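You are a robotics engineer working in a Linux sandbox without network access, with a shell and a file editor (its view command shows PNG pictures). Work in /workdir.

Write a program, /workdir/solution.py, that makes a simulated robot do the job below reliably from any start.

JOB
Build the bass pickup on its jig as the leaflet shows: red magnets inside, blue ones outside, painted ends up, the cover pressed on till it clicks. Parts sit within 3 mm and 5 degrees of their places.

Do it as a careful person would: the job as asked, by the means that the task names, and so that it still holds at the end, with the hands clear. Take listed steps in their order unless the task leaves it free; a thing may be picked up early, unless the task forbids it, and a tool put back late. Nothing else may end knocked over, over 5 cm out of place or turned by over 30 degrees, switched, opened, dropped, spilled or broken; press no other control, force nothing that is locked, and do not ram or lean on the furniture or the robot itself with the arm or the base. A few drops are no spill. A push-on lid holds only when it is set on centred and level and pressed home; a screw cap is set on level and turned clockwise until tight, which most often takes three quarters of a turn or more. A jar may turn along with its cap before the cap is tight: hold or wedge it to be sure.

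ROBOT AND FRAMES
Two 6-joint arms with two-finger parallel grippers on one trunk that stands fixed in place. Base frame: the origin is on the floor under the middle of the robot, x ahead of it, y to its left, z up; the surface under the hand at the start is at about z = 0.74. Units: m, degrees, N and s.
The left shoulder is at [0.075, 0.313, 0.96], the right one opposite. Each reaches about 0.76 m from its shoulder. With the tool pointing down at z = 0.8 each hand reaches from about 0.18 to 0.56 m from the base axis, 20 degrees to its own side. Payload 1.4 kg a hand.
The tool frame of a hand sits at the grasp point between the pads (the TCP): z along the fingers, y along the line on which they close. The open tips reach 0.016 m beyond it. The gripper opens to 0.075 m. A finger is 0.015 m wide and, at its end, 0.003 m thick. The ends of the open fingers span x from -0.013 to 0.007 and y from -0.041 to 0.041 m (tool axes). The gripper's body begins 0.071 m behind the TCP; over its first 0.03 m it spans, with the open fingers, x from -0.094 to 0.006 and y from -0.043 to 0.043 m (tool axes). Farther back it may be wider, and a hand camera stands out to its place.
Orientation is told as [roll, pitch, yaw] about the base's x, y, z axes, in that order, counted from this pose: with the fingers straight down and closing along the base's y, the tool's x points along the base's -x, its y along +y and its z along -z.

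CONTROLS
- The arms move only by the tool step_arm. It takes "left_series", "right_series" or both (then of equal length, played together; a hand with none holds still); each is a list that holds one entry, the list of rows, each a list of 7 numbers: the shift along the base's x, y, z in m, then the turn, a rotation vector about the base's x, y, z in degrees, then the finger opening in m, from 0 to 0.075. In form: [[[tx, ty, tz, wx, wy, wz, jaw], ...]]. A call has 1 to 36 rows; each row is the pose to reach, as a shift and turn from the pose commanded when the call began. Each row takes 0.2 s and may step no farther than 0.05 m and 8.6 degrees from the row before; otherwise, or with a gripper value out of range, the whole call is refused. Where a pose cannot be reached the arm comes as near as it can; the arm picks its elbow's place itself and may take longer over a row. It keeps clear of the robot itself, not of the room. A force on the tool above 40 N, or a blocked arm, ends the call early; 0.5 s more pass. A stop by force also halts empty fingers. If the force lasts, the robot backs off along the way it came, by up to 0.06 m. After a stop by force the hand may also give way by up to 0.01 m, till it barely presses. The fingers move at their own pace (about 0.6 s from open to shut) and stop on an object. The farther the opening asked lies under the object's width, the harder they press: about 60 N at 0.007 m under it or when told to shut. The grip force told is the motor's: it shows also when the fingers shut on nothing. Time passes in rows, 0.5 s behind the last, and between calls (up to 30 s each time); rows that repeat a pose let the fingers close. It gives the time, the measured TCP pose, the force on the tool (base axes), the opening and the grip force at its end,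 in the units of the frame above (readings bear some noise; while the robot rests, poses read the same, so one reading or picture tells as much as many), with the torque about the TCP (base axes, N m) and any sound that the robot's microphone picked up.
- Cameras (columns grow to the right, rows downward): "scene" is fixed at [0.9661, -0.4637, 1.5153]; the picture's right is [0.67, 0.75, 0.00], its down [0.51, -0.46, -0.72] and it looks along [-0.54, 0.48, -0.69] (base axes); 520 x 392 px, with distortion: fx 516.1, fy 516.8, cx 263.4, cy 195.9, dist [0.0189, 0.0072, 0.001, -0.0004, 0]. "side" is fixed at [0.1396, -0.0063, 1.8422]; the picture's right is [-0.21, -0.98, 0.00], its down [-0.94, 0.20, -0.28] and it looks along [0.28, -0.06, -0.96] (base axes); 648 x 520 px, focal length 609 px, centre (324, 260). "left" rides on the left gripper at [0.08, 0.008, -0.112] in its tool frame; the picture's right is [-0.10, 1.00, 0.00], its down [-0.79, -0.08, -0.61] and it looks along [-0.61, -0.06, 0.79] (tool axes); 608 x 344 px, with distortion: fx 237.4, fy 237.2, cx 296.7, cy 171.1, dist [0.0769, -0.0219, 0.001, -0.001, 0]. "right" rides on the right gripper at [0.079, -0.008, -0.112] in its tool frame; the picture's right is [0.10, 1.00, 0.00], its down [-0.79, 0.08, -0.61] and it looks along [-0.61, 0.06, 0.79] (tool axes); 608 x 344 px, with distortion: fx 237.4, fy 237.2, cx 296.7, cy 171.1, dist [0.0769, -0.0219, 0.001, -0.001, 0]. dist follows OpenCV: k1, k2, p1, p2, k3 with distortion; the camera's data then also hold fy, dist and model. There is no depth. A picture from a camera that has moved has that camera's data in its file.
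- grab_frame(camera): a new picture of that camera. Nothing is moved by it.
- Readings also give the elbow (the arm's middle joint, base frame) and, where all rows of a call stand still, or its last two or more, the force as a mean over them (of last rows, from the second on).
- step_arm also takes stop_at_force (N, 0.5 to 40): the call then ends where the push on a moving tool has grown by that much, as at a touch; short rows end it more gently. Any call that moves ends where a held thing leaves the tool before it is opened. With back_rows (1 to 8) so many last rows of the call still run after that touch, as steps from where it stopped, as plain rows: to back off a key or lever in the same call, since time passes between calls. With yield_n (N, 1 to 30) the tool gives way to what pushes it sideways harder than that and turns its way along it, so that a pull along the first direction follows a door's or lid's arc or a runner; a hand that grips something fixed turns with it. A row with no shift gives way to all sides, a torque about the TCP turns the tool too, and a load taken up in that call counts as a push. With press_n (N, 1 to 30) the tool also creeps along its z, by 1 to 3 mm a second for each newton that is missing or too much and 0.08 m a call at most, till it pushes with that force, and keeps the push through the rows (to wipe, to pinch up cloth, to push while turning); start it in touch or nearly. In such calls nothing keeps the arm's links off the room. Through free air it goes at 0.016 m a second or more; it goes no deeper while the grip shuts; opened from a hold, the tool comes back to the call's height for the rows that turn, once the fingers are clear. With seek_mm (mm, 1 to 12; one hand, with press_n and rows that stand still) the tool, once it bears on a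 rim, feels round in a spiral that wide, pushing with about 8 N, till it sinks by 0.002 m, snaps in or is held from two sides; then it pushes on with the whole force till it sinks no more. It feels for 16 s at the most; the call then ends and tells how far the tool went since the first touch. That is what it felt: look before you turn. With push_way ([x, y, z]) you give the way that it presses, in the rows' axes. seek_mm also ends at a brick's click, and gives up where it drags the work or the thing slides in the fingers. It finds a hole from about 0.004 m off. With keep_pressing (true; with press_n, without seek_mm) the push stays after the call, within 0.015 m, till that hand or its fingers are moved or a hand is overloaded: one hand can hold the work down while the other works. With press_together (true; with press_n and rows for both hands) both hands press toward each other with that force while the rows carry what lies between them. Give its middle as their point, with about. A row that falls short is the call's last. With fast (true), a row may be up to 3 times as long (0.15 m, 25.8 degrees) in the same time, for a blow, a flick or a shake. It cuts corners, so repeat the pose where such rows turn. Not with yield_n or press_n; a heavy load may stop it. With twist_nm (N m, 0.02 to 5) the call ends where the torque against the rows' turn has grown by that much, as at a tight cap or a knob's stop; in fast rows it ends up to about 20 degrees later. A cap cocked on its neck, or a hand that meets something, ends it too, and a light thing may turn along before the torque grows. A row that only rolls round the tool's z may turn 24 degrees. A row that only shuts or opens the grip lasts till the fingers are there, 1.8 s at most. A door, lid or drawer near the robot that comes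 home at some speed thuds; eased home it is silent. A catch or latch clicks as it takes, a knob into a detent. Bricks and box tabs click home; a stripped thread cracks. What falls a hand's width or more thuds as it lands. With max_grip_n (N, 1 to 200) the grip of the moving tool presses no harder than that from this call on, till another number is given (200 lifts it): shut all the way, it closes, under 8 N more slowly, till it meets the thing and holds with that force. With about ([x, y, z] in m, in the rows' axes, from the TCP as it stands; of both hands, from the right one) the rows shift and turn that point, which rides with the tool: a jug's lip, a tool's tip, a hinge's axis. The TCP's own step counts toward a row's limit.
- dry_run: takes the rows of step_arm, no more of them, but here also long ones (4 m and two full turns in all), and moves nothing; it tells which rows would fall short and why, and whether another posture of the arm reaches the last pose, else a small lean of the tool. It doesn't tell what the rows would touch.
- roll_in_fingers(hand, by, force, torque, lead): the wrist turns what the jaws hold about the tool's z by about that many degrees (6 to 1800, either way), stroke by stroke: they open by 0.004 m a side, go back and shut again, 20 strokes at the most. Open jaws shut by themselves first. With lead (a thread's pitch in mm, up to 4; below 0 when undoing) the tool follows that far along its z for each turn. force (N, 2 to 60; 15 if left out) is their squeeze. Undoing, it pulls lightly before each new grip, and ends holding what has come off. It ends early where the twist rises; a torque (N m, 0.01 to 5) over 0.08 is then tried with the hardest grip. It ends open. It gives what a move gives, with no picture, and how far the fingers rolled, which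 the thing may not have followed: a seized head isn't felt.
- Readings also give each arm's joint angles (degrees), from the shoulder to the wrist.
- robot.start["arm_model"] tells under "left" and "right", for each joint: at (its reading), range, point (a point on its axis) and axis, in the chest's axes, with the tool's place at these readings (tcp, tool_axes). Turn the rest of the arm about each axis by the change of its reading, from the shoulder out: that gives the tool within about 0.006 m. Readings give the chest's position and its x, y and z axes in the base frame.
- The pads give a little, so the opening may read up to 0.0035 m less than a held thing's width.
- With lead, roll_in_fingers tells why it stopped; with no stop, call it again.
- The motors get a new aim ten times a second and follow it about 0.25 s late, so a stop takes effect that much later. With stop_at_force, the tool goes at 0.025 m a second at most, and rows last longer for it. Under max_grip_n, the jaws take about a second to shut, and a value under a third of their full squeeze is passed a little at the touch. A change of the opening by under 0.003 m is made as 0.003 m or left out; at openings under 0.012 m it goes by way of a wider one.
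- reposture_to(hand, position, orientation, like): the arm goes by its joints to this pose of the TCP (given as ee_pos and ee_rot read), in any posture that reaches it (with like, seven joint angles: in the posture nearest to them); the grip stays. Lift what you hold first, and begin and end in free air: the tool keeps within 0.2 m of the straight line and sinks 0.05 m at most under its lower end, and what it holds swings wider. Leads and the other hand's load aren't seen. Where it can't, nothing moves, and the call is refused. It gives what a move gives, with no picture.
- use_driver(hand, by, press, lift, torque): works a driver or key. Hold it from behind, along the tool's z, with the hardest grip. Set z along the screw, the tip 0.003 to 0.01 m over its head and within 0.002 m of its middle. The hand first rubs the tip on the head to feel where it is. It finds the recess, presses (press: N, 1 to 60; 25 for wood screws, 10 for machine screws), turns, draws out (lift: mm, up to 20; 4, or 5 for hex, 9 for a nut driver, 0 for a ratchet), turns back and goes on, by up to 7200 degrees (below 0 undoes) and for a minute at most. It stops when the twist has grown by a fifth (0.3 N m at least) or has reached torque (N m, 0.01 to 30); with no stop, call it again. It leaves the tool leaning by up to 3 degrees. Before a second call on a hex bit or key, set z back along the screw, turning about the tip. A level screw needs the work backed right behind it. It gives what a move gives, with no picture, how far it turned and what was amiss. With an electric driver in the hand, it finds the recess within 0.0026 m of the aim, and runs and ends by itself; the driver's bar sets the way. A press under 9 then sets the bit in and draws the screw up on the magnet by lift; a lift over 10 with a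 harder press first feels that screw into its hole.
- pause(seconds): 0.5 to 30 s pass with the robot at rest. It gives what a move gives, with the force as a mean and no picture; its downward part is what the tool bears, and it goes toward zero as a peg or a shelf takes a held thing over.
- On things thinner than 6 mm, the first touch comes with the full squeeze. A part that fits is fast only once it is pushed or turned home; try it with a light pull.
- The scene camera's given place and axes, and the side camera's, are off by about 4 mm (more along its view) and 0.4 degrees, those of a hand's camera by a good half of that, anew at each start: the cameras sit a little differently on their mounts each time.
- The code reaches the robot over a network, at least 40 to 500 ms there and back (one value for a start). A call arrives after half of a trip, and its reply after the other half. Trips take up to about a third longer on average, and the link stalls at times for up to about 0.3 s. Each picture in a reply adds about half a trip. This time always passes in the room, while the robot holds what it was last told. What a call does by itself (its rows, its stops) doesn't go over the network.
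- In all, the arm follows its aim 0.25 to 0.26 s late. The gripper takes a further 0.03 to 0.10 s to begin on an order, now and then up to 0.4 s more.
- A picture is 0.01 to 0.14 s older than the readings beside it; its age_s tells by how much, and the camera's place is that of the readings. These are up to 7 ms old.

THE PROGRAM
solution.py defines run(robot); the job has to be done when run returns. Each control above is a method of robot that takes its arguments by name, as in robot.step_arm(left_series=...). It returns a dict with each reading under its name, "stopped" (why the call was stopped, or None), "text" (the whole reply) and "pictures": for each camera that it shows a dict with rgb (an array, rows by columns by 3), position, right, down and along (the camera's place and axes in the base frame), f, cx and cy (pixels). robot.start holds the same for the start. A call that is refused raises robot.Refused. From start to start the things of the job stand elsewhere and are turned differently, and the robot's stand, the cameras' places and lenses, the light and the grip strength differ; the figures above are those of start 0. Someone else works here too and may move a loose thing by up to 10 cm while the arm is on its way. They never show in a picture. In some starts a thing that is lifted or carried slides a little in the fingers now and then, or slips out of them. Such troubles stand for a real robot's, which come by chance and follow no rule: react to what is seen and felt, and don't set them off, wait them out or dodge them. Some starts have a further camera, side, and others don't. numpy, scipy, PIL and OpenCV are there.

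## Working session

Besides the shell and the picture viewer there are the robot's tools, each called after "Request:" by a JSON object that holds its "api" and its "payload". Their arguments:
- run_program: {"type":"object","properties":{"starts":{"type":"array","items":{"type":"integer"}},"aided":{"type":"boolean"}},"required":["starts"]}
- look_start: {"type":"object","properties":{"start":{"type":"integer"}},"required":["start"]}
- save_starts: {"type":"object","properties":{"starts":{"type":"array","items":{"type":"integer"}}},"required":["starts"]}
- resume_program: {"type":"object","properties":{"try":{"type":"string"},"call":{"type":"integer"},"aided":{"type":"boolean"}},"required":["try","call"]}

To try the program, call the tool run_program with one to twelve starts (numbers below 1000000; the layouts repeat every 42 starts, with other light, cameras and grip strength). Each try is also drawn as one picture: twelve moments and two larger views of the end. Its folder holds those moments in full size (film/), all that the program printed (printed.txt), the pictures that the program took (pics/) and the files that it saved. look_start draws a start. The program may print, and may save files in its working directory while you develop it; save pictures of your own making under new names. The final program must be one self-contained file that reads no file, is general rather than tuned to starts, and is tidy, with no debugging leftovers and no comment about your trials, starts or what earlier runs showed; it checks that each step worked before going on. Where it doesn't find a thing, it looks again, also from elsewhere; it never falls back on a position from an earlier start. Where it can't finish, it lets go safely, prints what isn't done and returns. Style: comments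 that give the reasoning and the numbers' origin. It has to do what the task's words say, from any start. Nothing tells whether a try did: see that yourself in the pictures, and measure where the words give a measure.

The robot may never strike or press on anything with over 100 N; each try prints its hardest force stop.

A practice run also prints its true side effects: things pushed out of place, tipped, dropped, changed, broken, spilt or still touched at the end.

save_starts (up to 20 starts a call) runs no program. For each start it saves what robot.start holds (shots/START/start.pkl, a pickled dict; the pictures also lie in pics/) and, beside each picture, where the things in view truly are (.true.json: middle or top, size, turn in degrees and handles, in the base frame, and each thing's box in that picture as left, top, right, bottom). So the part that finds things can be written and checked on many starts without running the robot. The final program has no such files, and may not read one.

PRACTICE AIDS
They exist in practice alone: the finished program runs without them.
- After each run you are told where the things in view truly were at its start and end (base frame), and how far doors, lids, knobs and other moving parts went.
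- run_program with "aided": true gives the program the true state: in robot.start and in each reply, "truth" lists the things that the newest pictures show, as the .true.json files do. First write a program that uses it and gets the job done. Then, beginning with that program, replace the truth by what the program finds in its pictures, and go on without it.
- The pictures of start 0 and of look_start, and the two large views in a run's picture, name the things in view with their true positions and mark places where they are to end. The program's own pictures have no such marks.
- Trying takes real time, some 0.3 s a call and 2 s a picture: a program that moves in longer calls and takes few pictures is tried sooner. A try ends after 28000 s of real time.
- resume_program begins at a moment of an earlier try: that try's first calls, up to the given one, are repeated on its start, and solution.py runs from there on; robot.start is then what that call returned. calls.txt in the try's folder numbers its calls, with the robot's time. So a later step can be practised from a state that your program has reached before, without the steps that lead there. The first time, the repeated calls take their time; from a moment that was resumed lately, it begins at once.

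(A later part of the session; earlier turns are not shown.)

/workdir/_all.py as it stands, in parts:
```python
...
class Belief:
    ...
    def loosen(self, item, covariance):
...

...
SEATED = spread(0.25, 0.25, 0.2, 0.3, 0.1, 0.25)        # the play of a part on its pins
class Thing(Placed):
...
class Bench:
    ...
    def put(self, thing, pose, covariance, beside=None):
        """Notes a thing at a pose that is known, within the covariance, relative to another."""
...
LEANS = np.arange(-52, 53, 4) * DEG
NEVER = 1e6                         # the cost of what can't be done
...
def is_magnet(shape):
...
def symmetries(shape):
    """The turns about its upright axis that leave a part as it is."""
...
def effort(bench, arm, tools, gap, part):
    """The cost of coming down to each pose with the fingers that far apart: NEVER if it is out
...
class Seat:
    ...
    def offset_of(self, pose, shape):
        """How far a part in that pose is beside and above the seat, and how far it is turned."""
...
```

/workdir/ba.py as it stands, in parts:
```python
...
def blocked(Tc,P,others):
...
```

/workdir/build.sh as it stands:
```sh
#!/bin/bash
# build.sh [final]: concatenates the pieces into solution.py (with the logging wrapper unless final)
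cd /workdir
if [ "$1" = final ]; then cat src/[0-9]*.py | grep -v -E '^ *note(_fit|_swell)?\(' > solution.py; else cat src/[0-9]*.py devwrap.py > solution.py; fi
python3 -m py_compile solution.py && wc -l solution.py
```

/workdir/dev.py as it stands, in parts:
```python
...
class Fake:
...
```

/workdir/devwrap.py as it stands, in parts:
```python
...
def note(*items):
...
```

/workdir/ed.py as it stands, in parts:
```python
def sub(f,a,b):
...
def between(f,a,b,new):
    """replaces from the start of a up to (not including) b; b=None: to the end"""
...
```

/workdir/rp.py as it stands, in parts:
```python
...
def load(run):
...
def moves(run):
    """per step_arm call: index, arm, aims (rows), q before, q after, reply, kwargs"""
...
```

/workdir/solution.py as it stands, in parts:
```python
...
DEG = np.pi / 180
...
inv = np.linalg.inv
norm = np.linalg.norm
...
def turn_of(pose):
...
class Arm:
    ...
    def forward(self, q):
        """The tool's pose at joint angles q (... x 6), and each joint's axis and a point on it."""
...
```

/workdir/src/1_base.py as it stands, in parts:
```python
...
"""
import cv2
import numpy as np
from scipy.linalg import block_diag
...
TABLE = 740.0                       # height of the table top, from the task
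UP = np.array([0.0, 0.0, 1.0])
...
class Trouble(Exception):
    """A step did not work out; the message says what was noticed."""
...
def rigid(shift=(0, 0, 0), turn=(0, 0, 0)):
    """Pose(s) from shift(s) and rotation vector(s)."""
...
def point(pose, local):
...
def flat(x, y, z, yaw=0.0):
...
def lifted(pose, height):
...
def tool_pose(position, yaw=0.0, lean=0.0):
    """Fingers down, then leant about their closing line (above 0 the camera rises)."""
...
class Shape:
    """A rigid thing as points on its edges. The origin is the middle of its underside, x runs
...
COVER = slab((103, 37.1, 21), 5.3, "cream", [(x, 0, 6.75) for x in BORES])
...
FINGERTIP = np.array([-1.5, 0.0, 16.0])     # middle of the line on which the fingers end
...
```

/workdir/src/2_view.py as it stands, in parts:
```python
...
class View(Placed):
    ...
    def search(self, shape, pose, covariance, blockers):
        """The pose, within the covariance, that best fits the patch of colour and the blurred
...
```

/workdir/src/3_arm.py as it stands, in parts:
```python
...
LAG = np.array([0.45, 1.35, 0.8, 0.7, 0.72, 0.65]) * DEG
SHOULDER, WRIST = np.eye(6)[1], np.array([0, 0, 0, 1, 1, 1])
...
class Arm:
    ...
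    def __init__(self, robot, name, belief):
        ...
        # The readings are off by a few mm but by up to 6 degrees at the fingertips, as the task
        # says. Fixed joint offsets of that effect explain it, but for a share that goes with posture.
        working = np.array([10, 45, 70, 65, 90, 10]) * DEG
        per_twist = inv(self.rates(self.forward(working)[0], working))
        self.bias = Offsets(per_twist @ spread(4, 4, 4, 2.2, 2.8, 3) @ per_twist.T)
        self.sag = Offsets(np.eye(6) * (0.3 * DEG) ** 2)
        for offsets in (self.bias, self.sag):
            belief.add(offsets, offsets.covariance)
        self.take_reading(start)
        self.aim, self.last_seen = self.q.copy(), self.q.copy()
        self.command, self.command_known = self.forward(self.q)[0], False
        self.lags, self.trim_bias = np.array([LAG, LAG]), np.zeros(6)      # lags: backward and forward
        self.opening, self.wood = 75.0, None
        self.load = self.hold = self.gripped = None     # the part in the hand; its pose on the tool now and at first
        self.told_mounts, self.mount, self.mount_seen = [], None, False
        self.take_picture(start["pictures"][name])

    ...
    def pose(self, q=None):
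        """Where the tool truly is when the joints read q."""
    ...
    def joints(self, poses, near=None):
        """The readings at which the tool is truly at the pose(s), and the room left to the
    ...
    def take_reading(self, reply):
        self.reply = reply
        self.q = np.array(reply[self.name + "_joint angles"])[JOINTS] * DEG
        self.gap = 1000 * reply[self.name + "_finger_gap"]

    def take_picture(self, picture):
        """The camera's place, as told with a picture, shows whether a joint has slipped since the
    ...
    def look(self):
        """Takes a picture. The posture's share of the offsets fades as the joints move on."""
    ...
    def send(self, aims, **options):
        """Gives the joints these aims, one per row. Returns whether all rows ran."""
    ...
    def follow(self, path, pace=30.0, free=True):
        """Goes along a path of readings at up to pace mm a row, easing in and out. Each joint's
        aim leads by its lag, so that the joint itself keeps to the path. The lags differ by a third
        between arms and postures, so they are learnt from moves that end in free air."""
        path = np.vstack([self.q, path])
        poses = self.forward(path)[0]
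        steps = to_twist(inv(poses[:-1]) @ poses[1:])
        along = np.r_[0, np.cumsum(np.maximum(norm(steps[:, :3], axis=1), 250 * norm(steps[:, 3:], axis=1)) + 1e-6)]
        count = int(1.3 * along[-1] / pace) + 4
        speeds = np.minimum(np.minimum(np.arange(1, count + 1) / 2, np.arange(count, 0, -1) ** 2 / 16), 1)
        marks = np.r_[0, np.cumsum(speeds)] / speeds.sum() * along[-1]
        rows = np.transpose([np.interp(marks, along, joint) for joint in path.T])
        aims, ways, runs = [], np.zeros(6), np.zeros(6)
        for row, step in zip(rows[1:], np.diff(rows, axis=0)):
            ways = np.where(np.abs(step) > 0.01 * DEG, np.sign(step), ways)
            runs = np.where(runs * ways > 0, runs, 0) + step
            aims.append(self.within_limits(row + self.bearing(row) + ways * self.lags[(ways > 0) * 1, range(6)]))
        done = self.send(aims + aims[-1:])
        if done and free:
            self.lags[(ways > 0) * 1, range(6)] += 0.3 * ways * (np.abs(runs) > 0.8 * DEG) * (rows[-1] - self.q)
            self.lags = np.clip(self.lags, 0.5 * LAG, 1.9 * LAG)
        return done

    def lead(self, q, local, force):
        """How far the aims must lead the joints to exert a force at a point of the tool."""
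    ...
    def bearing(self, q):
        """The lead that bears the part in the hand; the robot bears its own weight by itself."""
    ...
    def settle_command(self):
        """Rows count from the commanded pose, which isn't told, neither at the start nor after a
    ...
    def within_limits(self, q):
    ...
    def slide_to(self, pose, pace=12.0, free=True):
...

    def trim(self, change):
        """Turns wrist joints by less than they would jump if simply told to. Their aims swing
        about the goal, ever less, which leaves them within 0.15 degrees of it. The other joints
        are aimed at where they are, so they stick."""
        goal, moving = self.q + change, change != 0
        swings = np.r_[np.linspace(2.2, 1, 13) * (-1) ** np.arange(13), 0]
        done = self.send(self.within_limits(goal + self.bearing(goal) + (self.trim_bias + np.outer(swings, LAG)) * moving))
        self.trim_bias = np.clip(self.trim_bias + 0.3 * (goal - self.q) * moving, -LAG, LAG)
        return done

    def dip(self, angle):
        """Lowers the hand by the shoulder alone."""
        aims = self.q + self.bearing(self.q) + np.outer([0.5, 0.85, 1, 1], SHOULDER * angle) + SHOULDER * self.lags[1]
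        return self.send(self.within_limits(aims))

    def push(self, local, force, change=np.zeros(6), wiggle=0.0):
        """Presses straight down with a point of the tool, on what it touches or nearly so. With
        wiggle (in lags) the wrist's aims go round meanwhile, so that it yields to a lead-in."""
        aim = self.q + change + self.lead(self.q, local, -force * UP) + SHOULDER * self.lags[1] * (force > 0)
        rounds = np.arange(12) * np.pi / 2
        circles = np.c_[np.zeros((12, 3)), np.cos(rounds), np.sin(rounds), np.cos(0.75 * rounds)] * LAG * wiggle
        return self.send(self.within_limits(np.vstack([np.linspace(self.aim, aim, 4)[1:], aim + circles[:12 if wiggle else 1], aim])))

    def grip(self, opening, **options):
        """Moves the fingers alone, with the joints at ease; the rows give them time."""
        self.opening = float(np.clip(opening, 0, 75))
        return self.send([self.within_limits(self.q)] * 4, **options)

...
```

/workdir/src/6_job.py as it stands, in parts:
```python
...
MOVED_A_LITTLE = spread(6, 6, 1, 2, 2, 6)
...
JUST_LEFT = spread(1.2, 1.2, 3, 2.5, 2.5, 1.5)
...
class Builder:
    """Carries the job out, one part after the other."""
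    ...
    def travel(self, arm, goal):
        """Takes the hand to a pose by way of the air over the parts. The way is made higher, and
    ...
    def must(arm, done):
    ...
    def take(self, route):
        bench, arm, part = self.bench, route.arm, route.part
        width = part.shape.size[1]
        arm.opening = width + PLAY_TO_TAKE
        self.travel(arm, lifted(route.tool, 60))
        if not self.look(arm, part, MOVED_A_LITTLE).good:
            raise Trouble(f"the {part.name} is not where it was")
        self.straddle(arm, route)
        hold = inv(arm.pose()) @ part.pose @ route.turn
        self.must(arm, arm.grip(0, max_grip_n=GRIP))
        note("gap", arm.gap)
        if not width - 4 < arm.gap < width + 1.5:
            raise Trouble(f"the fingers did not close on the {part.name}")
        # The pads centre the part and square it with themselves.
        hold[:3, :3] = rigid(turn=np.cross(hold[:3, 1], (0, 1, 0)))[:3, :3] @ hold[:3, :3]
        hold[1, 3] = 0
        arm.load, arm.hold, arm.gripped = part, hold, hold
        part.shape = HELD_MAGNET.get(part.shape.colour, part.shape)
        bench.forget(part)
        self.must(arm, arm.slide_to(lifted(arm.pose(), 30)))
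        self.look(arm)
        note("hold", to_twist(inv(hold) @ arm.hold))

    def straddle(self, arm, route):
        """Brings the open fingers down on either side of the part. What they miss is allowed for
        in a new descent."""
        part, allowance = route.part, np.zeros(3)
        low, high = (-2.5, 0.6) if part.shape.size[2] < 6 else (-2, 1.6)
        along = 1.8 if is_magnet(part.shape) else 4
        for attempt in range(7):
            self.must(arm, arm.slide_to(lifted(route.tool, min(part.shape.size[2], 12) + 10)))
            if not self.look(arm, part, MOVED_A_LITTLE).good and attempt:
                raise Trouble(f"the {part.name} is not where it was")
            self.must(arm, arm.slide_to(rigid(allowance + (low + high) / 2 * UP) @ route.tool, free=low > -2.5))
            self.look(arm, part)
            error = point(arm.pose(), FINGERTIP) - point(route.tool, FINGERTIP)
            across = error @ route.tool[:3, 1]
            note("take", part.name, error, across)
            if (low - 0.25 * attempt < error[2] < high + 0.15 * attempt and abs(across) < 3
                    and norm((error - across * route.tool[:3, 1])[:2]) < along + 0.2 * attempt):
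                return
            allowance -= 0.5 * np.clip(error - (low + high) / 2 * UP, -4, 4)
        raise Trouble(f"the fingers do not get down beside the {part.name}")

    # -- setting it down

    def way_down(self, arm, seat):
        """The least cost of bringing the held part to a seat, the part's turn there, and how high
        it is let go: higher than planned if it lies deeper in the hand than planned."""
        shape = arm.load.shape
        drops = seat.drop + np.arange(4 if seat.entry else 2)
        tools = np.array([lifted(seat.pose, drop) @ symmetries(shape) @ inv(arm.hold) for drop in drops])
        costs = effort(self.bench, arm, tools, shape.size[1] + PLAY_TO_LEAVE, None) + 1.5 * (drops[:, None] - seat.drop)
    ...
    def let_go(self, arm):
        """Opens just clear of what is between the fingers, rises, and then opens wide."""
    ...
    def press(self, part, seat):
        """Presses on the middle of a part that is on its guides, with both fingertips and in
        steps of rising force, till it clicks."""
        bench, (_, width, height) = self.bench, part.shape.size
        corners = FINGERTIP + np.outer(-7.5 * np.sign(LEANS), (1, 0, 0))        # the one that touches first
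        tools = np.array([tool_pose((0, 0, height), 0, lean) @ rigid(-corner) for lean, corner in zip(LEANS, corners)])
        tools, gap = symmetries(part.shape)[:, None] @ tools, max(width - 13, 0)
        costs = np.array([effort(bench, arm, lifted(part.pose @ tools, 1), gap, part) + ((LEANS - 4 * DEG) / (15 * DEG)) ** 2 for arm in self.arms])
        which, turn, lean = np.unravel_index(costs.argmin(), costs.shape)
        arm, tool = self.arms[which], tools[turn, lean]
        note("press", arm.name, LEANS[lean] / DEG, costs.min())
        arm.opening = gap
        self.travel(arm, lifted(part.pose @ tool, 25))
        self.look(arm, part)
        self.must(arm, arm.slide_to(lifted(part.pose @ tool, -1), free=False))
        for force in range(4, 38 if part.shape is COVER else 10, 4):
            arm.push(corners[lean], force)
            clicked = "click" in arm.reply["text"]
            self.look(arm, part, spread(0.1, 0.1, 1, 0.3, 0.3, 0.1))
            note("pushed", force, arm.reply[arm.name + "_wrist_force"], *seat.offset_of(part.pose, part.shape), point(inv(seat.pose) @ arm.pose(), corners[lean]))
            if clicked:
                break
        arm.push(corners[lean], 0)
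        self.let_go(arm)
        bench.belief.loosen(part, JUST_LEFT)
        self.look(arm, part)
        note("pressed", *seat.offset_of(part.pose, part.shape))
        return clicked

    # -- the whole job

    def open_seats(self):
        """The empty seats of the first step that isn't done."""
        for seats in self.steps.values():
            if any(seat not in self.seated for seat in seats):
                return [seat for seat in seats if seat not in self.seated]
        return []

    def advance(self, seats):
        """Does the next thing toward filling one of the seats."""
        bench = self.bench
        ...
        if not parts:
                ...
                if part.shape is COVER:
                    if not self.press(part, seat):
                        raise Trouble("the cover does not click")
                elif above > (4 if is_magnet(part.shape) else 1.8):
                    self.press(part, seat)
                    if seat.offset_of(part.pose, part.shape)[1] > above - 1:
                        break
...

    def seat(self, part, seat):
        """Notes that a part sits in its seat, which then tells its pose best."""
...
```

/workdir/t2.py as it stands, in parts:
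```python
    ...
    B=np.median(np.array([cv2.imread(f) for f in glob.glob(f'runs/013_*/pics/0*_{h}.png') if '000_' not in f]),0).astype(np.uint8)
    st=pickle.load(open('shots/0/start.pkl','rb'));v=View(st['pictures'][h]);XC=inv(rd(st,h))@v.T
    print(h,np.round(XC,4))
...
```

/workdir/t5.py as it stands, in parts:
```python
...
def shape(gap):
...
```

```bash
cd /workdir && cut -c1-200 runs/024*/notes.txt | grep -v "^  " | awk '/route top/{f=1} f' | head -60; echo; cut -c1-120 runs/024*/notes.txt | grep -v "^  " | awk '/route top/{exit} {print}'
```

```text
[174] route top plate left c3.5 lean-24 x-10 z1.1 yaw5
[181] take top plate [-0.36 -0.31 -2.02] -0.29
[182] gap 29.20
[184] hold [ 0.17  0.14 -0.03 -0.15 -0.02  0.19]
[184] deliver 0.51 3
[188] thread [ 0.97 -0.60  4.69  0.70  0.13 -0.17] [ 0.00  0.56  0.00 -0.38  0.36  0.11]
[190] thread [ 0.36  1.12  4.45  1.19  0.35 -0.08] [ 0.00  0.55  0.00 -0.12 -0.06  0.11]
[192] thread [-0.72 -1.14 -1.59  0.27  0.59 -0.09] [ 0.00  0.02  0.00 -0.33 -0.02  0.10]
[194] thread [ 0.32 -0.05 -4.73  0.43 -0.63  0.32] [ 0.00 -0.01  0.00  0.07  0.06 -0.36]
[194] threaded
[196] down 0.40 3.94 0.01
[200] left top plate 0.64 -1.54 0.01
[200] route cover left c1.8 lean-24 x-10 z13.1 yaw-24
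[206] take cover [-0.14  0.77 -1.62] 0.65
[207] gap 36.50
[209] hold [ 0.10  0.04  0.28  0.10  0.05 -0.29]
[209] deliver 0.35 3
[213] thread [ 0.95  0.25  5.45  0.20 -0.03 -0.32] [ 0.00  0.65  0.00 -0.31  0.23  0.29]
[215] thread [ 0.50  0.57  5.24  0.36  0.13 -0.28] [ 0.00  0.64  0.00 -0.30  0.08  0.28]
[217] thread [ 0.91  0.92  5.18  0.42  0.10 -0.31] [ 0.00  0.62  0.00 -0.18  0.14  0.31]
[219] thread [ 0.62  2.43  5.24  0.83  0.26 -0.22] [ 0.00  0.63  0.00  0.05 -0.15  0.28]
[221] thread [ 0.78  2.42  5.18  0.85  0.26 -0.26] [ 0.00  0.62  0.00  0.08 -0.10  0.31]
[223] thread [ 0.72  2.31  5.32  0.92  0.25 -0.27] [ 0.00  0.64  0.00  0.03 -0.10  0.32]
[225] thread [-0.25  0.21 -1.69  0.32  0.60 -0.29] [ 0.00  0.01  0.00 -0.03 -0.06  0.33]
[227] thread [-0.59 -1.07 -4.33 -0.31  0.66  0.22] [ 0.00  0.02  0.00 -0.25 -0.02 -0.23]
[227] threaded
[229] down 0.45 1.71 0.00
[233] left cover 0.54 1.57 0.01
[233] press right -28.00 4.59
[239] pushed 4 [-1.9, -1.3, 7.2] 0.24 1.55 0.00 [ 2.78 -2.05 21.67]
[241] pushed 8 [-0.8, -0.3, 9.5] 0.24 1.41 0.00 [ 2.82 -2.10 21.65]
[243] pushed 12 [-2.6, -1.3, 13.9] 0.22 1.32 0.00 [ 2.73 -2.11 21.46]
[245] pushed 16 [-1.2, -0.8, 18.7] 0.19 1.30 0.00 [ 2.77 -1.99 21.68]
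[247] pushed 20 [-1.5, -0.6, 22.4] 0.17 1.26 0.00 [ 2.86 -1.97 21.62]
[248] !! None | ['heard: snap']
[249] pushed 24 [-1.7, -1.5, 25.4] 0.19 1.10 0.01 [ 3.04 -2.28 20.61]
[250] !! stopped in row 5 (right hand): the arm was blocked (hand on something outside); the commanded pose is now the measured one | ['stops so far: 1']
[251] pushed 28 [-0.2, -2.1, 7.8] 0.19 1.08 0.00 [-1.97  0.41 30.14]
[252] !! stopped in row 7 (right hand): the arm was blocked (hand on something outside); the commanded pose is now the measured one | ['stops so far: 2']
[253] pushed 32 [-2.1, -1.2, 5.1] 0.20 1.08 0.00 [-2.24 -3.51 27.18]
[254] !! stopped in row 7 (right hand): the arm was blocked (hand on something outside); the commanded pose is now the measured one | ['stops so far: 3']
[255] pushed 36 [-1.1, -1.7, 8.7] 0.19 1.02 0.00 [ 2.92 -2.31 21.47]
[260] pressed 0.10 -0.15 0.00
[260] TROUBLE the cover does not click
[277] survey 
[277] route cover right c1000002.1 lean-24 x-18 z13.1 yaw30
[277] TROUBLE no hand gets at the cover
[293] survey 
[293] press right -24.00 3.92
[298] pushed 4 [-4.4, -2.0, 5.6] 0.15 0.22 0.01 [ 1.10 -1.79 21.14]
[300] pushed 8 [-1.1, -1.4, 9.5] 0.12 0.20 0.01 [ 0.95 -1.85 20.82]
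[302] pushed 12 [-1.5, -1.7, 14.4] 0.06 0.12 0.01 [ 1.18 -1.83 20.52]
[304] pushed 16 [-1.3, -0.9, 19.0] 0.04 0.07 0.01 [ 1.22 -1.83 20.52]
[306] pushed 20 [-1.5, -2.1, 23.5] 0.02 0.06 0.01 [ 1.20 -1.84 20.68]
[308] pushed 24 [0.3, -0.6, 26.2] 0.02 0.03 0.01 [ 1.25 -1.84 20.47]
[309] !! stopped in row 4 (right hand): the arm was blocked (hand on something outside); the commanded pose is now the measured one | ['stops so far: 4']
[310] pushed 28 [-0.6, -0.5, 7.4] 0.02 0.03 0.01 [-1.30  0.62 27.70]
[311] !! stopped in row 7 (right hand): the arm was blocked (hand on something outside); the commanded pose is now the measured one | ['stops so far: 5']
[312] pushed 32 [-3.9, -1.8, 1.0] 0.02 0.03 0.01 [ 1.41 -1.93 21.32]
[313] !! stopped in row 7 (right hand): the arm was blocked (hand on something outside); the commanded pose is now the measured one | ['stops so far: 6']

[15] survey 
[15] route baseplate left c2.8 lean-20 x-10 z0.6 yaw5
[22] take baseplate [-0.59 -0.23 -1.72] -0.18
[23] gap 41.60
[25] hold [ 0.62  0.11 -0.04  0.11 -0.18  0.05]
[25] deliver 0.88 3
[29] thread [ 2.46 -3.04  1.68  0.07  0.32 -0.61] [ 0.00  0.19  0.00 -0.48  1.16  0.42]
[31] thread [ 0.62 -0.60  0.90  0.78  1.02 -0.28] [ 0.00  0.14  0.00 -0.17  0.29  0.24]
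[33] thread [ 0.53 -0.67  0.45  0.75  1.03 -0.30] [ 0.00  0.10  0.00 -0.17  0.27  0.27]
[35] thread [-0.74 -0.43 -8.16  0.59  1.50 -0.23] [ 0.00  0.02  0.00 -0.21 -0.11  0.26]
[35] threaded
[39] left baseplate 0.79 -0.32 0.01
[39] route coil right c1.4 lean-24 x-10 z6.1 yaw75
[46] take coil [0.71 0.25 0.52] -0.60
[47] gap 29.20
[49] hold [-0.45 -0.20 -0.88 -0.30  2.14 -0.19]
[49] deliver 0.00 3
[53] thread [ 0.34 -1.35  7.51 -0.60 -0.23 -0.01] [ 0.00  0.92  0.00 -0.37 -0.10  0.02]
[55] thread [-0.19 -1.47  7.66 -0.70 -0.08 -0.02] [ 0.00  0.96  0.00 -0.44 -0.25  0.04]
[57] thread [-0.02 -2.14  7.77 -0.90 -0.05  0.01] [ 0.00  0.96  0.00 -0.31 -0.29  0.09]
[59] thread [ 0.30 -2.67  7.82 -1.00 -0.09  0.00] [ 0.00  0.96  0.00 -0.17 -0.28  0.08]
[61] thread [ 1.18 -3.06  7.66 -1.00 -0.29 -0.03] [ 0.00  0.91  0.00  0.05 -0.12  0.00]
[63] thread [ 0.52  0.45 -3.58  0.06 -0.07 -0.05] [ 0.00 -0.02  0.00  0.00  0.19 -0.10]
[63] threaded
[65] down 0.39 2.56 0.00
[69] left coil 0.32 -0.43 0.01
[69] route blue magnet right c0.4 lean8 x-1 z12.5 yaw105
[75] take blue magnet [-0.76  0.52  0.14] 0.60
[76] gap 10.40
[78] hold [-0.22 -0.08 -0.26 -0.03  1.13  0.00]
[78] deliver 0.36 5.50
[83] thread [ 0.17 -0.04  3.74  0.03 -0.34  0.09] [ 0.00  0.50  0.00 -0.36 -0.04  0.00]
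[85] thread [-0.02  1.44  3.08  0.13  1.46  0.07] [ 0.00  0.42  0.00  0.02 -0.09  0.00]
[87] thread [ 0.68 -0.60 -3.09 -0.34  1.09  0.13] [ 0.00  0.03  0.00 -0.17 -0.18  0.00]
[87] threaded
[89] down 1.23 2.21 0.00
[93] left blue magnet 0.59 -1.09 0.02
[93] route red magnet right c0.8 lean16 x-1 z15.7 yaw90
[100] take red magnet [0.94 1.12 0.59] -0.94
[101] gap 10.40
[103] hold [-0.02 -0.02  0.03 -0.03 -0.37 -0.00]
[103] deliver 0.13 5.50
[107] thread [-0.45  0.22  2.46  0.02  1.82  0.24] [ 0.00  0.32  0.00 -0.25 -0.13  0.00]
[109] thread [ 0.02 -1.43  2.61 -0.37  0.70  0.24] [0.00 0.36 0.00 0.03 0.14 0.00]
[111] thread [ 0.31 -0.17 -0.49  0.15  0.78  0.23] [ 0.00  0.02  0.00 -0.00  0.11  0.00]
[113] thread [  0.47   0.66 -11.69   0.23   0.57   0.19] [ 0.00  0.03  0.00 -0.20  0.08  0.00]
[113] threaded
[117] left red magnet 0.39 0.00 0.01
[117] route red magnet right c1.0 lean-20 x2 z15.8 yaw0
[124] take red magnet [ 0.32 -1.13  1.23] -1.13
[125] gap 10.60
[127] hold [ 0.72  0.05  0.56  0.02 -0.05  0.00]
[127] deliver 0.00 5.50
[131] thread [-0.42 -0.97  7.47 -0.47  0.07 -0.38] [ 0.00  0.94  0.00 -0.59 -0.28  0.00]
[133] thread [ 0.44 -1.24  7.92 -0.66 -0.22 -0.35] [ 0.00  0.97  0.00 -0.44 -0.24  0.00]
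[135] thread [ 1.28 -1.22  7.36 -0.82 -0.50 -0.34] [ 0.00  0.89  0.00 -0.24 -0.12  0.00]
[137] thread [ 1.61 -1.08  7.54 -0.85 -0.55 -0.32] [ 0.00  0.91  0.00 -0.20 -0.04  0.00]
[139] thread [ 2.64 -1.72  7.72 -0.94 -1.09 -0.35] [ 0.00  0.91  0.00  0.04 -0.08  0.00]
[141] thread [-1.58  0.18 -6.95 -0.32 -0.17 -0.36] [ 0.00  0.03  0.00 -0.33 -0.17  0.00]
[141] threaded
[143] down 0.74 4.06 0.00
[147] left red magnet 0.30 -0.09 0.03
[147] route blue magnet right c1.9 lean-24 x2 z12.9 yaw-0
[153] take blue magnet [-1.62 -0.48 -1.42] -0.48
[154] gap 10.60
[156] hold [-0.06  0.11 -0.22  0.08 -0.07  0.00]
[156] deliver 0.89 5.50
[160] thread [ 0.27 -0.66  5.51 -0.29  0.23 -0.18] [ 0.00  0.67  0.00 -0.30 -0.09  0.00]
[162] thread [ 0.98 -1.09  5.93 -0.40 -0.07 -0.14] [ 0.00  0.70  0.00 -0.14 -0.05  0.00]
[164] thread [ 2.12 -1.95  6.11 -0.63 -0.27 -0.12] [ 0.00  0.69  0.00  0.16 -0.02  0.00]
[166] thread [ 1.27 -1.27  4.38 -0.37 -0.12 -0.11] [ 0.00  0.51  0.00  0.05 -0.04  0.00]
[168] slid [-1.45 -0.09 -1.92  0.06 -1.25 -0.00]
[168] thread [-1.00  0.14 -3.21  0.01 -0.71 -0.13] [ 0.00  0.02  0.00 -0.20 -0.16  0.00]
[168] threaded
[170] down 1.22 6.37 0.01
[174] left blue magnet 0.32 -0.21 0.01
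```

View /workdir/runs/024_start0/film.png

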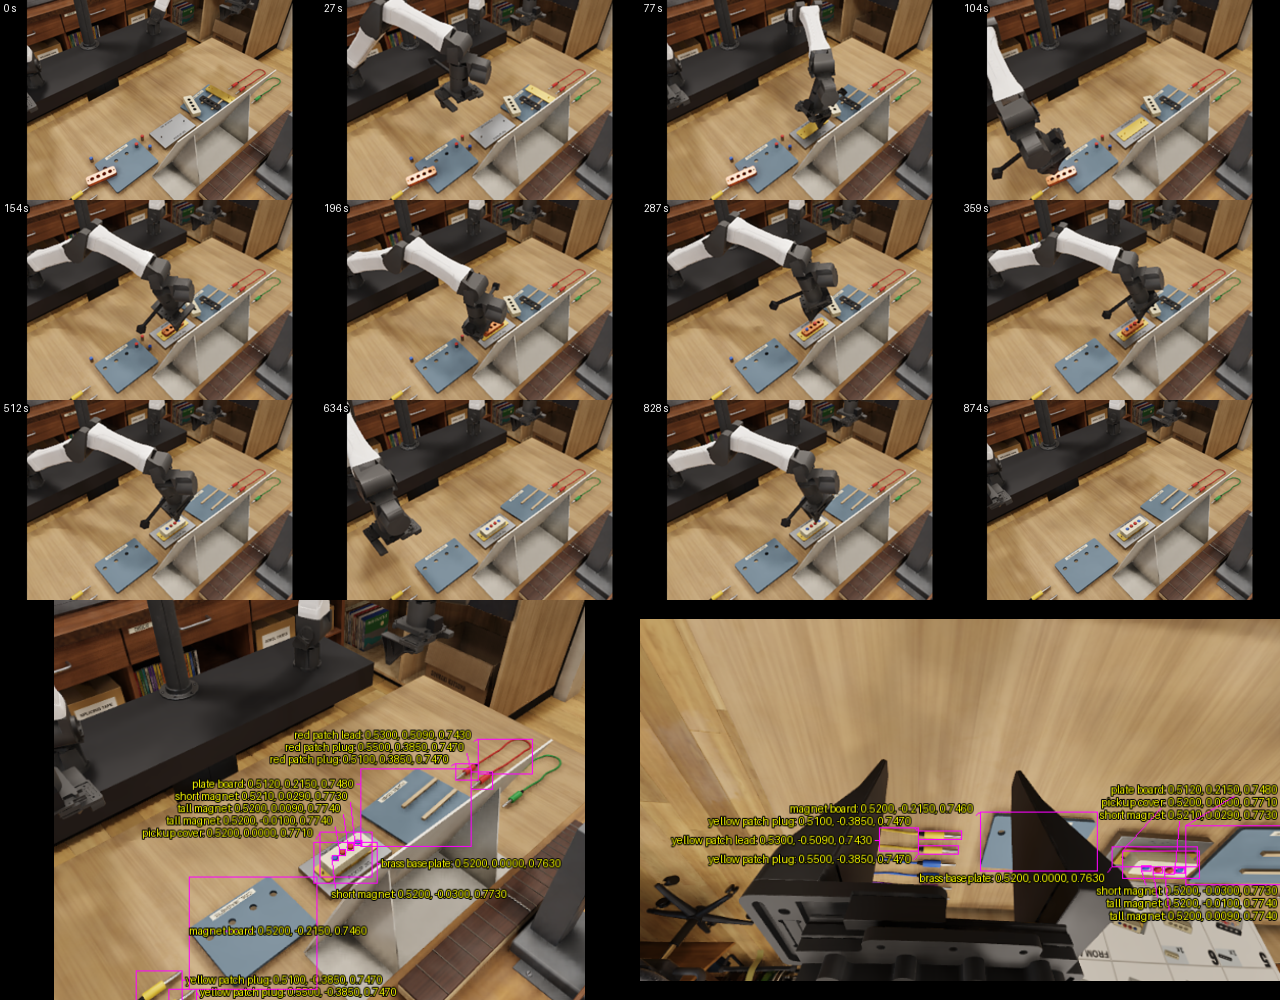

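```bash
cd /workdir
cp solution.py sol_024.py; python3 - <<'E'
from rp import *
for k,a,aims,q0,q,rep,kw in moves('024'):
    if 'blocked' in rep['text'] or k in (246,248,307):
        i=int(rep['stopped'].split('row ')[1].split()[0]) if rep['stopped'] else len(aims)
        A=a.forward(aims[i-1])[0];P=a.forward(q0)[0]
        print(k,i,len(aims),'q',(q0/DEG).round(),'lead',((aims[i-1]-q0)/DEG).round(1),'d',(A-P)[:3,3].round(),round(norm((A-P)[:3,3])),'rot',round(norm(turn_of(A@inv(P)))/DEG),rep['stopped'] and 'B')
        if k>330:break
print(load('024')[250][2]['text'])
E
```

```text
Traceback (most recent call last):
  File "<stdin>", line 2, in <module>
  File "/workdir/rp.py", line 9, in moves
    L=load(run);r=Fake(unpack(L[0][2]));B=Belief();A={h:Arm(r,h,B) for h in('left','right')}
                                                        ~~~^^^^^^^
  File "/workdir/_all.py", line 655, in __init__
    self.take_picture(start["pictures"][name])
    ~~~~~~~~~~~~~~~~~^^^^^^^^^^^^^^^^^^^^^^^^^
  File "/workdir/_all.py", line 739, in take_picture
    fit = View(picture).fit(finger_shape(self.gap), inv(told), spread(2.5, 2.5, 2.5, 0.1, 0.1, 0.1))
  File "/workdir/_all.py", line 484, in fit
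    near = self.polish(shape, expected, expected, covariance, blockers)
  File "/workdir/_all.py", line 479, in polish
    note_swell(self, shape, change[6])
    ^^^^^^^^^^
NameError: name 'note_swell' is not defined
```

```bash
cd /workdir && echo "note=note_fit=note_swell=lambda *a:None" >> dev.py; python3 - <<'E'
from rp import *
for k,a,aims,q0,q,rep,kw in moves('024'):
    if 'blocked' in rep['text'] or k in (246,248,307):
        i=int(rep['stopped'].split('row ')[1].split()[0]) if rep['stopped'] else len(aims)
        A=a.forward(aims[i-1])[0];P=a.forward(q0)[0]
        print(k,i,len(aims),'q',(q0/DEG).round(),'lead',((aims[i-1]-q0)/DEG).round(1),'d',(A-P)[:3,3].round(),round(norm((A-P)[:3,3])),'rot',round(norm(turn_of(A@inv(P)))/DEG),rep['stopped'] and 'B')
        if k>330:break
print(load('024')[250][2]['text'])
E
```

```text
246 5 5 q [ 30.  62.  53.  49.  65. -58.] lead [-0.   8.9  4.   4.   4.  -0.1] d [-56. -46. -97.] 121 rot 17 None
248 5 5 q [ 30.  62.  53.  49.  65. -58.] lead [ 0.  10.3  4.8  4.8  4.8 -0. ] d [ -69.  -55. -110.] 141 rot 21 None
250 5 5 q [ 30.  62.  53.  49.  65. -58.] lead [ 0.1 11.8  5.6  5.4  5.7 -0.1] d [ -81.  -65. -122.] 160 rot 24 B
252 7 8 q [ 30.  61.  53.  49.  65. -58.] lead [-0.  13.3  6.5  7.4  6.3  0. ] d [ -97.  -77. -136.] 184 rot 28 B
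254 7 8 q [ 30.  62.  52.  50.  65. -58.] lead [-0.  14.7  7.3  7.4  7.3 -0.2] d [-105.  -85. -148.] 200 rot 30 B
307 5 5 q [ 31.  65.  47.  54.  69. -58.] lead [ 0.1 10.4  4.8  4.   3.1 -0. ] d [ -67.  -50. -110.] 138 rot 20 None
309 4 5 q [ 31.  65.  47.  54.  69. -58.] lead [-0.  11.9  5.6  4.8  3.6 -0. ] d [ -79.  -60. -123.] 158 rot 23 B
311 7 8 q [ 31.  64.  47.  54.  69. -58.] lead [ 0.  13.3  6.4  6.2  4.1  0.1] d [ -93.  -70. -136.] 179 rot 26 B
313 7 8 q [ 31.  65.  45.  55.  69. -58.] lead [ 0.1 14.7  7.   5.6  4.7 -0.1] d [ -98.  -75. -147.] 193 rot 28 B
353 5 5 q [ 31.  65.  47.  54.  69. -58.] lead [ 0.1 11.8  5.6  4.5  3.7 -0.1] d [ -78.  -59. -121.] 156 rot 22 B
t: 533.8
left_ee_pos: [0.2603, 0.4044, 0.9428]
left_ee_rot: [0.0, -1.0, -0.3]
left_wrist_force: [-0.3, 0.3, 0.0]
left_mean force: [1.65, -0.14, -0.51]
left_moment: [-0.02, -0.02, 0.01]
left_finger_gap: 0.0745
left_grip_force: 0.1
left_joint angles: [-23.3, -1.6, 0.0, 114.5, 66.2, 89.6, -23.6]
left_elbow: [0.072, 0.305, 1.2241]
right_ee_pos: [0.5168, 0.0017, 0.8023]
right_ee_rot: [-1.9, -29.6, 91.9]
right_wrist_force: [-0.2, -2.1, 7.8]
right_mean force: [0.96, -0.32, 28.16]
right_moment: [-0.05, -0.08, -0.02]
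right_finger_gap: 0.0229
right_grip_force: 0.0
right_joint angles: [29.7, 61.4, 0.0, 53.0, 49.0, 65.1, -58.0]
right_elbow: [0.2791, -0.175, 1.0859]
right joints allow a turn about the tool's z of: [180.0, -60.0]
chest position: [-0.0002, -0.0002, 0.9599]
chest axes: [[1.0, 0.0, 0.0002], [0.0, 1.0, 0.0], [-0.0002, 0.0, 1.0]]
stops so far: 1
stopped in row 5 (right hand): the arm was blocked (hand on something outside); the commanded pose is now the measured one
```

```bash
cd /workdir
python3 - <<'E'
from ed import *
sub('3','''        self.lags, self.trim_bias = np.array([LAG, LAG]), np.zeros(6)      # lags: backward and forward
''','''        self.lags = np.array([LAG, LAG])    # backward and forward
''')
sub('3','''        self.take_reading(start)
''','''        self.snapped = False                # whether a snap has been heard
        self.take_reading(start)
''')
sub('3','''        self.gap = 1000 * reply[self.name + "_finger_gap"]
''','''        self.gap = 1000 * reply[self.name + "_finger_gap"]
        self.snapped |= bool(re.search("heard:.*(snap|click)", reply.get("text", "")))
''')
sub('1','import cv2\n','import re\n\nimport cv2\n')
sub('3','''            self.lags[(ways > 0) * 1, range(6)] += 0.3 * ways * (np.abs(runs) > 0.8 * DEG) * (rows[-1] - self.q)
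            self.lags = np.clip(self.lags, 0.5 * LAG, 1.9 * LAG)
        return done
''','''            self.learn_lags(0.3 * np.array([-1 * (runs < -0.8 * DEG), runs > 0.8 * DEG]) * (rows[-1] - self.q))
        return done

    def learn_lags(self, changes):
        self.lags = np.clip(self.lags + changes, 0.3 * LAG, 2 * LAG)
''')
between('3','    def trim(self','    def dip(self','''    def trim(self, change):
        """Turns wrist joints by less than they would jump if simply told to. Their aims swing
        about the goal, ever less, which leaves them within 0.15 degrees of it. The other joints
        are aimed at where they are, so they stick."""
        goal, moving = self.q + change, change != 0
        swings = np.r_[np.linspace(2.2, 1, 13) * (-1) ** np.arange(13), 0]
        leads = (self.lags[1] - self.lags[0]) / 2 + np.outer(swings, LAG)
        done = self.send(self.within_limits(goal + self.bearing(goal) + leads * moving))
        self.learn_lags(0.5 * np.outer((-1, 1), (goal - self.q) * moving))
        return done

''')
between('3','    def push(self','    def grip(self','''    def pushing(self, q, local, force):
        """The aims with which a point of the tool presses down. The joints are so soft that a
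        hard push takes a command far beyond the tool, and at 150 mm the arm counts as blocked.
        So the push slants as much as it takes to stay under that, up to what friction holds."""
        def aims(vector):
            return self.within_limits(q + self.lead(q, local, vector) + SHOULDER * self.lags[1])

        def beyond(vector):
            return (self.forward(aims(vector))[0] - self.forward(q)[0])[:3, 3]

        outward = -beyond(-force * UP) * (1, 1, 0)
        for slant in np.arange(0, 0.51, 0.025):
            vector = force * (slant * outward / norm(outward) - UP)
            if norm(beyond(vector)) < 138:
                break
        note_swell(self, None, (slant, norm(beyond(vector))))
        return aims(vector)

    def push(self, local, force, change=np.zeros(6), wiggle=0.0):
        """Presses down with a point of the tool, on what it touches or nearly so. With wiggle
        (in lags) the wrist's aims go round meanwhile, so that it yields to a lead-in."""
        aim, rounds = self.pushing(self.q + change, local, force), np.arange(12) * np.pi / 2
        circles = np.c_[np.zeros((12, 3)), np.cos(rounds), np.sin(rounds), np.cos(0.75 * rounds)] * LAG * wiggle
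        return self.send(self.within_limits(np.vstack([np.linspace(self.aim, aim, 4)[1:], aim + circles[:12 if wiggle else 1], aim])))

    def ease(self):
        """Takes back any push."""
        return self.send(self.within_limits(np.linspace(self.aim, self.q + self.bearing(self.q), 5)[1:]))

''')
between('6','    def straddle(self','    # -- setting it down','''    def descend(self, arm, part, tool, rise, heights, along, across):
        """Brings the empty hand down by rise to a pose in the part's axes: to between two heights
        from it, and within so much along and across the fingers. What a descent misses is
        allowed for in the next."""
        (low, high), allowance = heights, np.zeros(3)
        middle = (low + high) / 2 * UP
        for attempt in range(7):
            self.must(arm, arm.slide_to(lifted(part.pose @ tool, rise)))
            if not self.look(arm, part, MOVED_A_LITTLE).good and attempt:
                raise Trouble(f"the {part.name} is not where it was")
            self.must(arm, arm.slide_to(rigid(allowance + middle) @ part.pose @ tool, free=low + high > -1))
            self.look(arm, part)
            error, closing = point(arm.pose(), FINGERTIP) - point(part.pose @ tool, FINGERTIP), arm.pose()[:3, 1]
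            note("descend", part.name, error, error @ closing)
            if (low - 0.25 * attempt < error[2] < high + 0.15 * attempt and abs(error @ closing) < across
                    and abs(error @ np.cross(closing, UP)) < along + 0.2 * attempt):
                return
            allowance -= 0.5 * np.clip(error - middle, -4, 4)
        raise Trouble(f"the fingers do not get down to the {part.name}")

''')
sub('6','''        self.straddle(arm, route)
''','''        self.descend(arm, part, route.turn @ route.grasp, min(height, 12) + 10, (-2.5, 0.6) if height < 6 else (-2, 1.6),
                     1.8 if is_magnet(part.shape) else 4, 3)
''')
sub('6','''        width = part.shape.size[1]
        arm.opening''','''        _, width, height = part.shape.size
        arm.opening''')
between('6','        arm.opening = gap\n','    # -- the whole job','''        if costs.min() >= NEVER:
            raise Trouble(f"no hand can press on the {part.name}")
        arm.opening = gap
        self.travel(arm, lifted(part.pose @ tool, 40))
        self.look(arm, part)
        self.descend(arm, part, tool, 16, (-3, 0.6), 4, 2)
        for force in (4, 10, 15, 20, 24, 28, 32, 35, 38) if part.shape is COVER else (4, 8):
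            if not self.snapped:
                done = arm.push(corners[lean], force, wiggle=2 * (force < 9))
                note("pushed", force, arm.reply[arm.name + "_wrist_force"], arm.swell, point(inv(seat.pose) @ arm.pose(), corners[lean]))
                if not done:
                    break
        arm.settle_command()
        arm.ease()
        self.let_go(arm)
        bench.belief.loosen(part, JUST_LEFT)
        self.look(arm, part)
        note("pressed", *seat.offset_of(part.pose, part.shape))

    @property
    def snapped(self):
        return any(arm.snapped for arm in self.arms)

''')
sub('6','''                    if not self.press(part, seat):
                        raise Trouble("the cover does not click")
''','''                    self.press(part, seat)
                    if not self.snapped:
                        raise Trouble("the cover does not click")
''')
E
./build.sh; cat > t24.py <<'E'
from dev import *
def note_swell(a,s,v):a.swell=v
r=Fake(pickle.load(open('shots/0/start.pkl','rb')))
for x in (470,520,570):
  for y in (0,100):
    b=Builder(r);B=b.bench;B.put(B.jig,flat(x,y,740,-np.pi/2),SEATED);part=B.plates[3];B.put(part,flat(x,y,762.5,-np.pi/2),SEATED)
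    B.leaflet=Thing('l',Shape((150,420,320),None));B.leaflet.pose=rigid((x+90,y,TABLE),(0,26*DEG,0))@rigid((75,0,0))
    corners=FINGERTIP+np.outer(-7.5*np.sign(LEANS),(1,0,0))
    tools=np.array([tool_pose((0,0,21),0,l)@rigid(-c) for l,c in zip(LEANS,corners)]);tools=symmetries(COVER)[:,None]@tools
    costs=np.array([effort(B,a,lifted(part.pose@tools,1),24,part)+((LEANS-4*DEG)/(15*DEG))**2 for a in b.arms])
    for k in np.argsort(costs.ravel())[:3]:
        w,t,l=np.unravel_index(k,costs.shape);a=b.arms[w];q=a.joints(part.pose@tools[t,l])[0];o=[]
        for F in (24,30,38):a.pushing(q,corners[l],F);o.append(np.round(a.swell,2).tolist())
        print(x,y,a.name,t,round(LEANS[l]/DEG),round(costs[w,t,l],1),(q/DEG).round(),o)
E
python3 t24.py
```

```text
1736 solution.pyTraceback (most recent call last):
  File "/workdir/t24.py", line 13, in <module>
    for F in (24,30,38):a.pushing(q,corners[l],F);o.append(np.round(a.swell,2).tolist())
                                                                    ^^^^^^^
AttributeError: 'Arm' object has no attribute 'swell'
```

```bash
cd /workdir && wc -l src/* && cat build.sh
```

```text
  260 src/1_base.py
  281 src/2_view.py
   61 src/2b_belief.py
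  292 src/3_arm.py
  194 src/4_world.py
  136 src/5_plan.py
  401 src/6_job.py
 1625 total
#!/bin/bash
# build.sh [final]: concatenates the pieces into solution.py (with the logging wrapper unless final)
cd /workdir
if [ "$1" = final ]; then cat src/[0-9]*.py | grep -v -E '^ *note(_fit|_swell)?\(' > solution.py; else cat src/[0-9]*.py devwrap.py > solution.py; fi
python3 -m py_compile solution.py && wc -l solution.py
```

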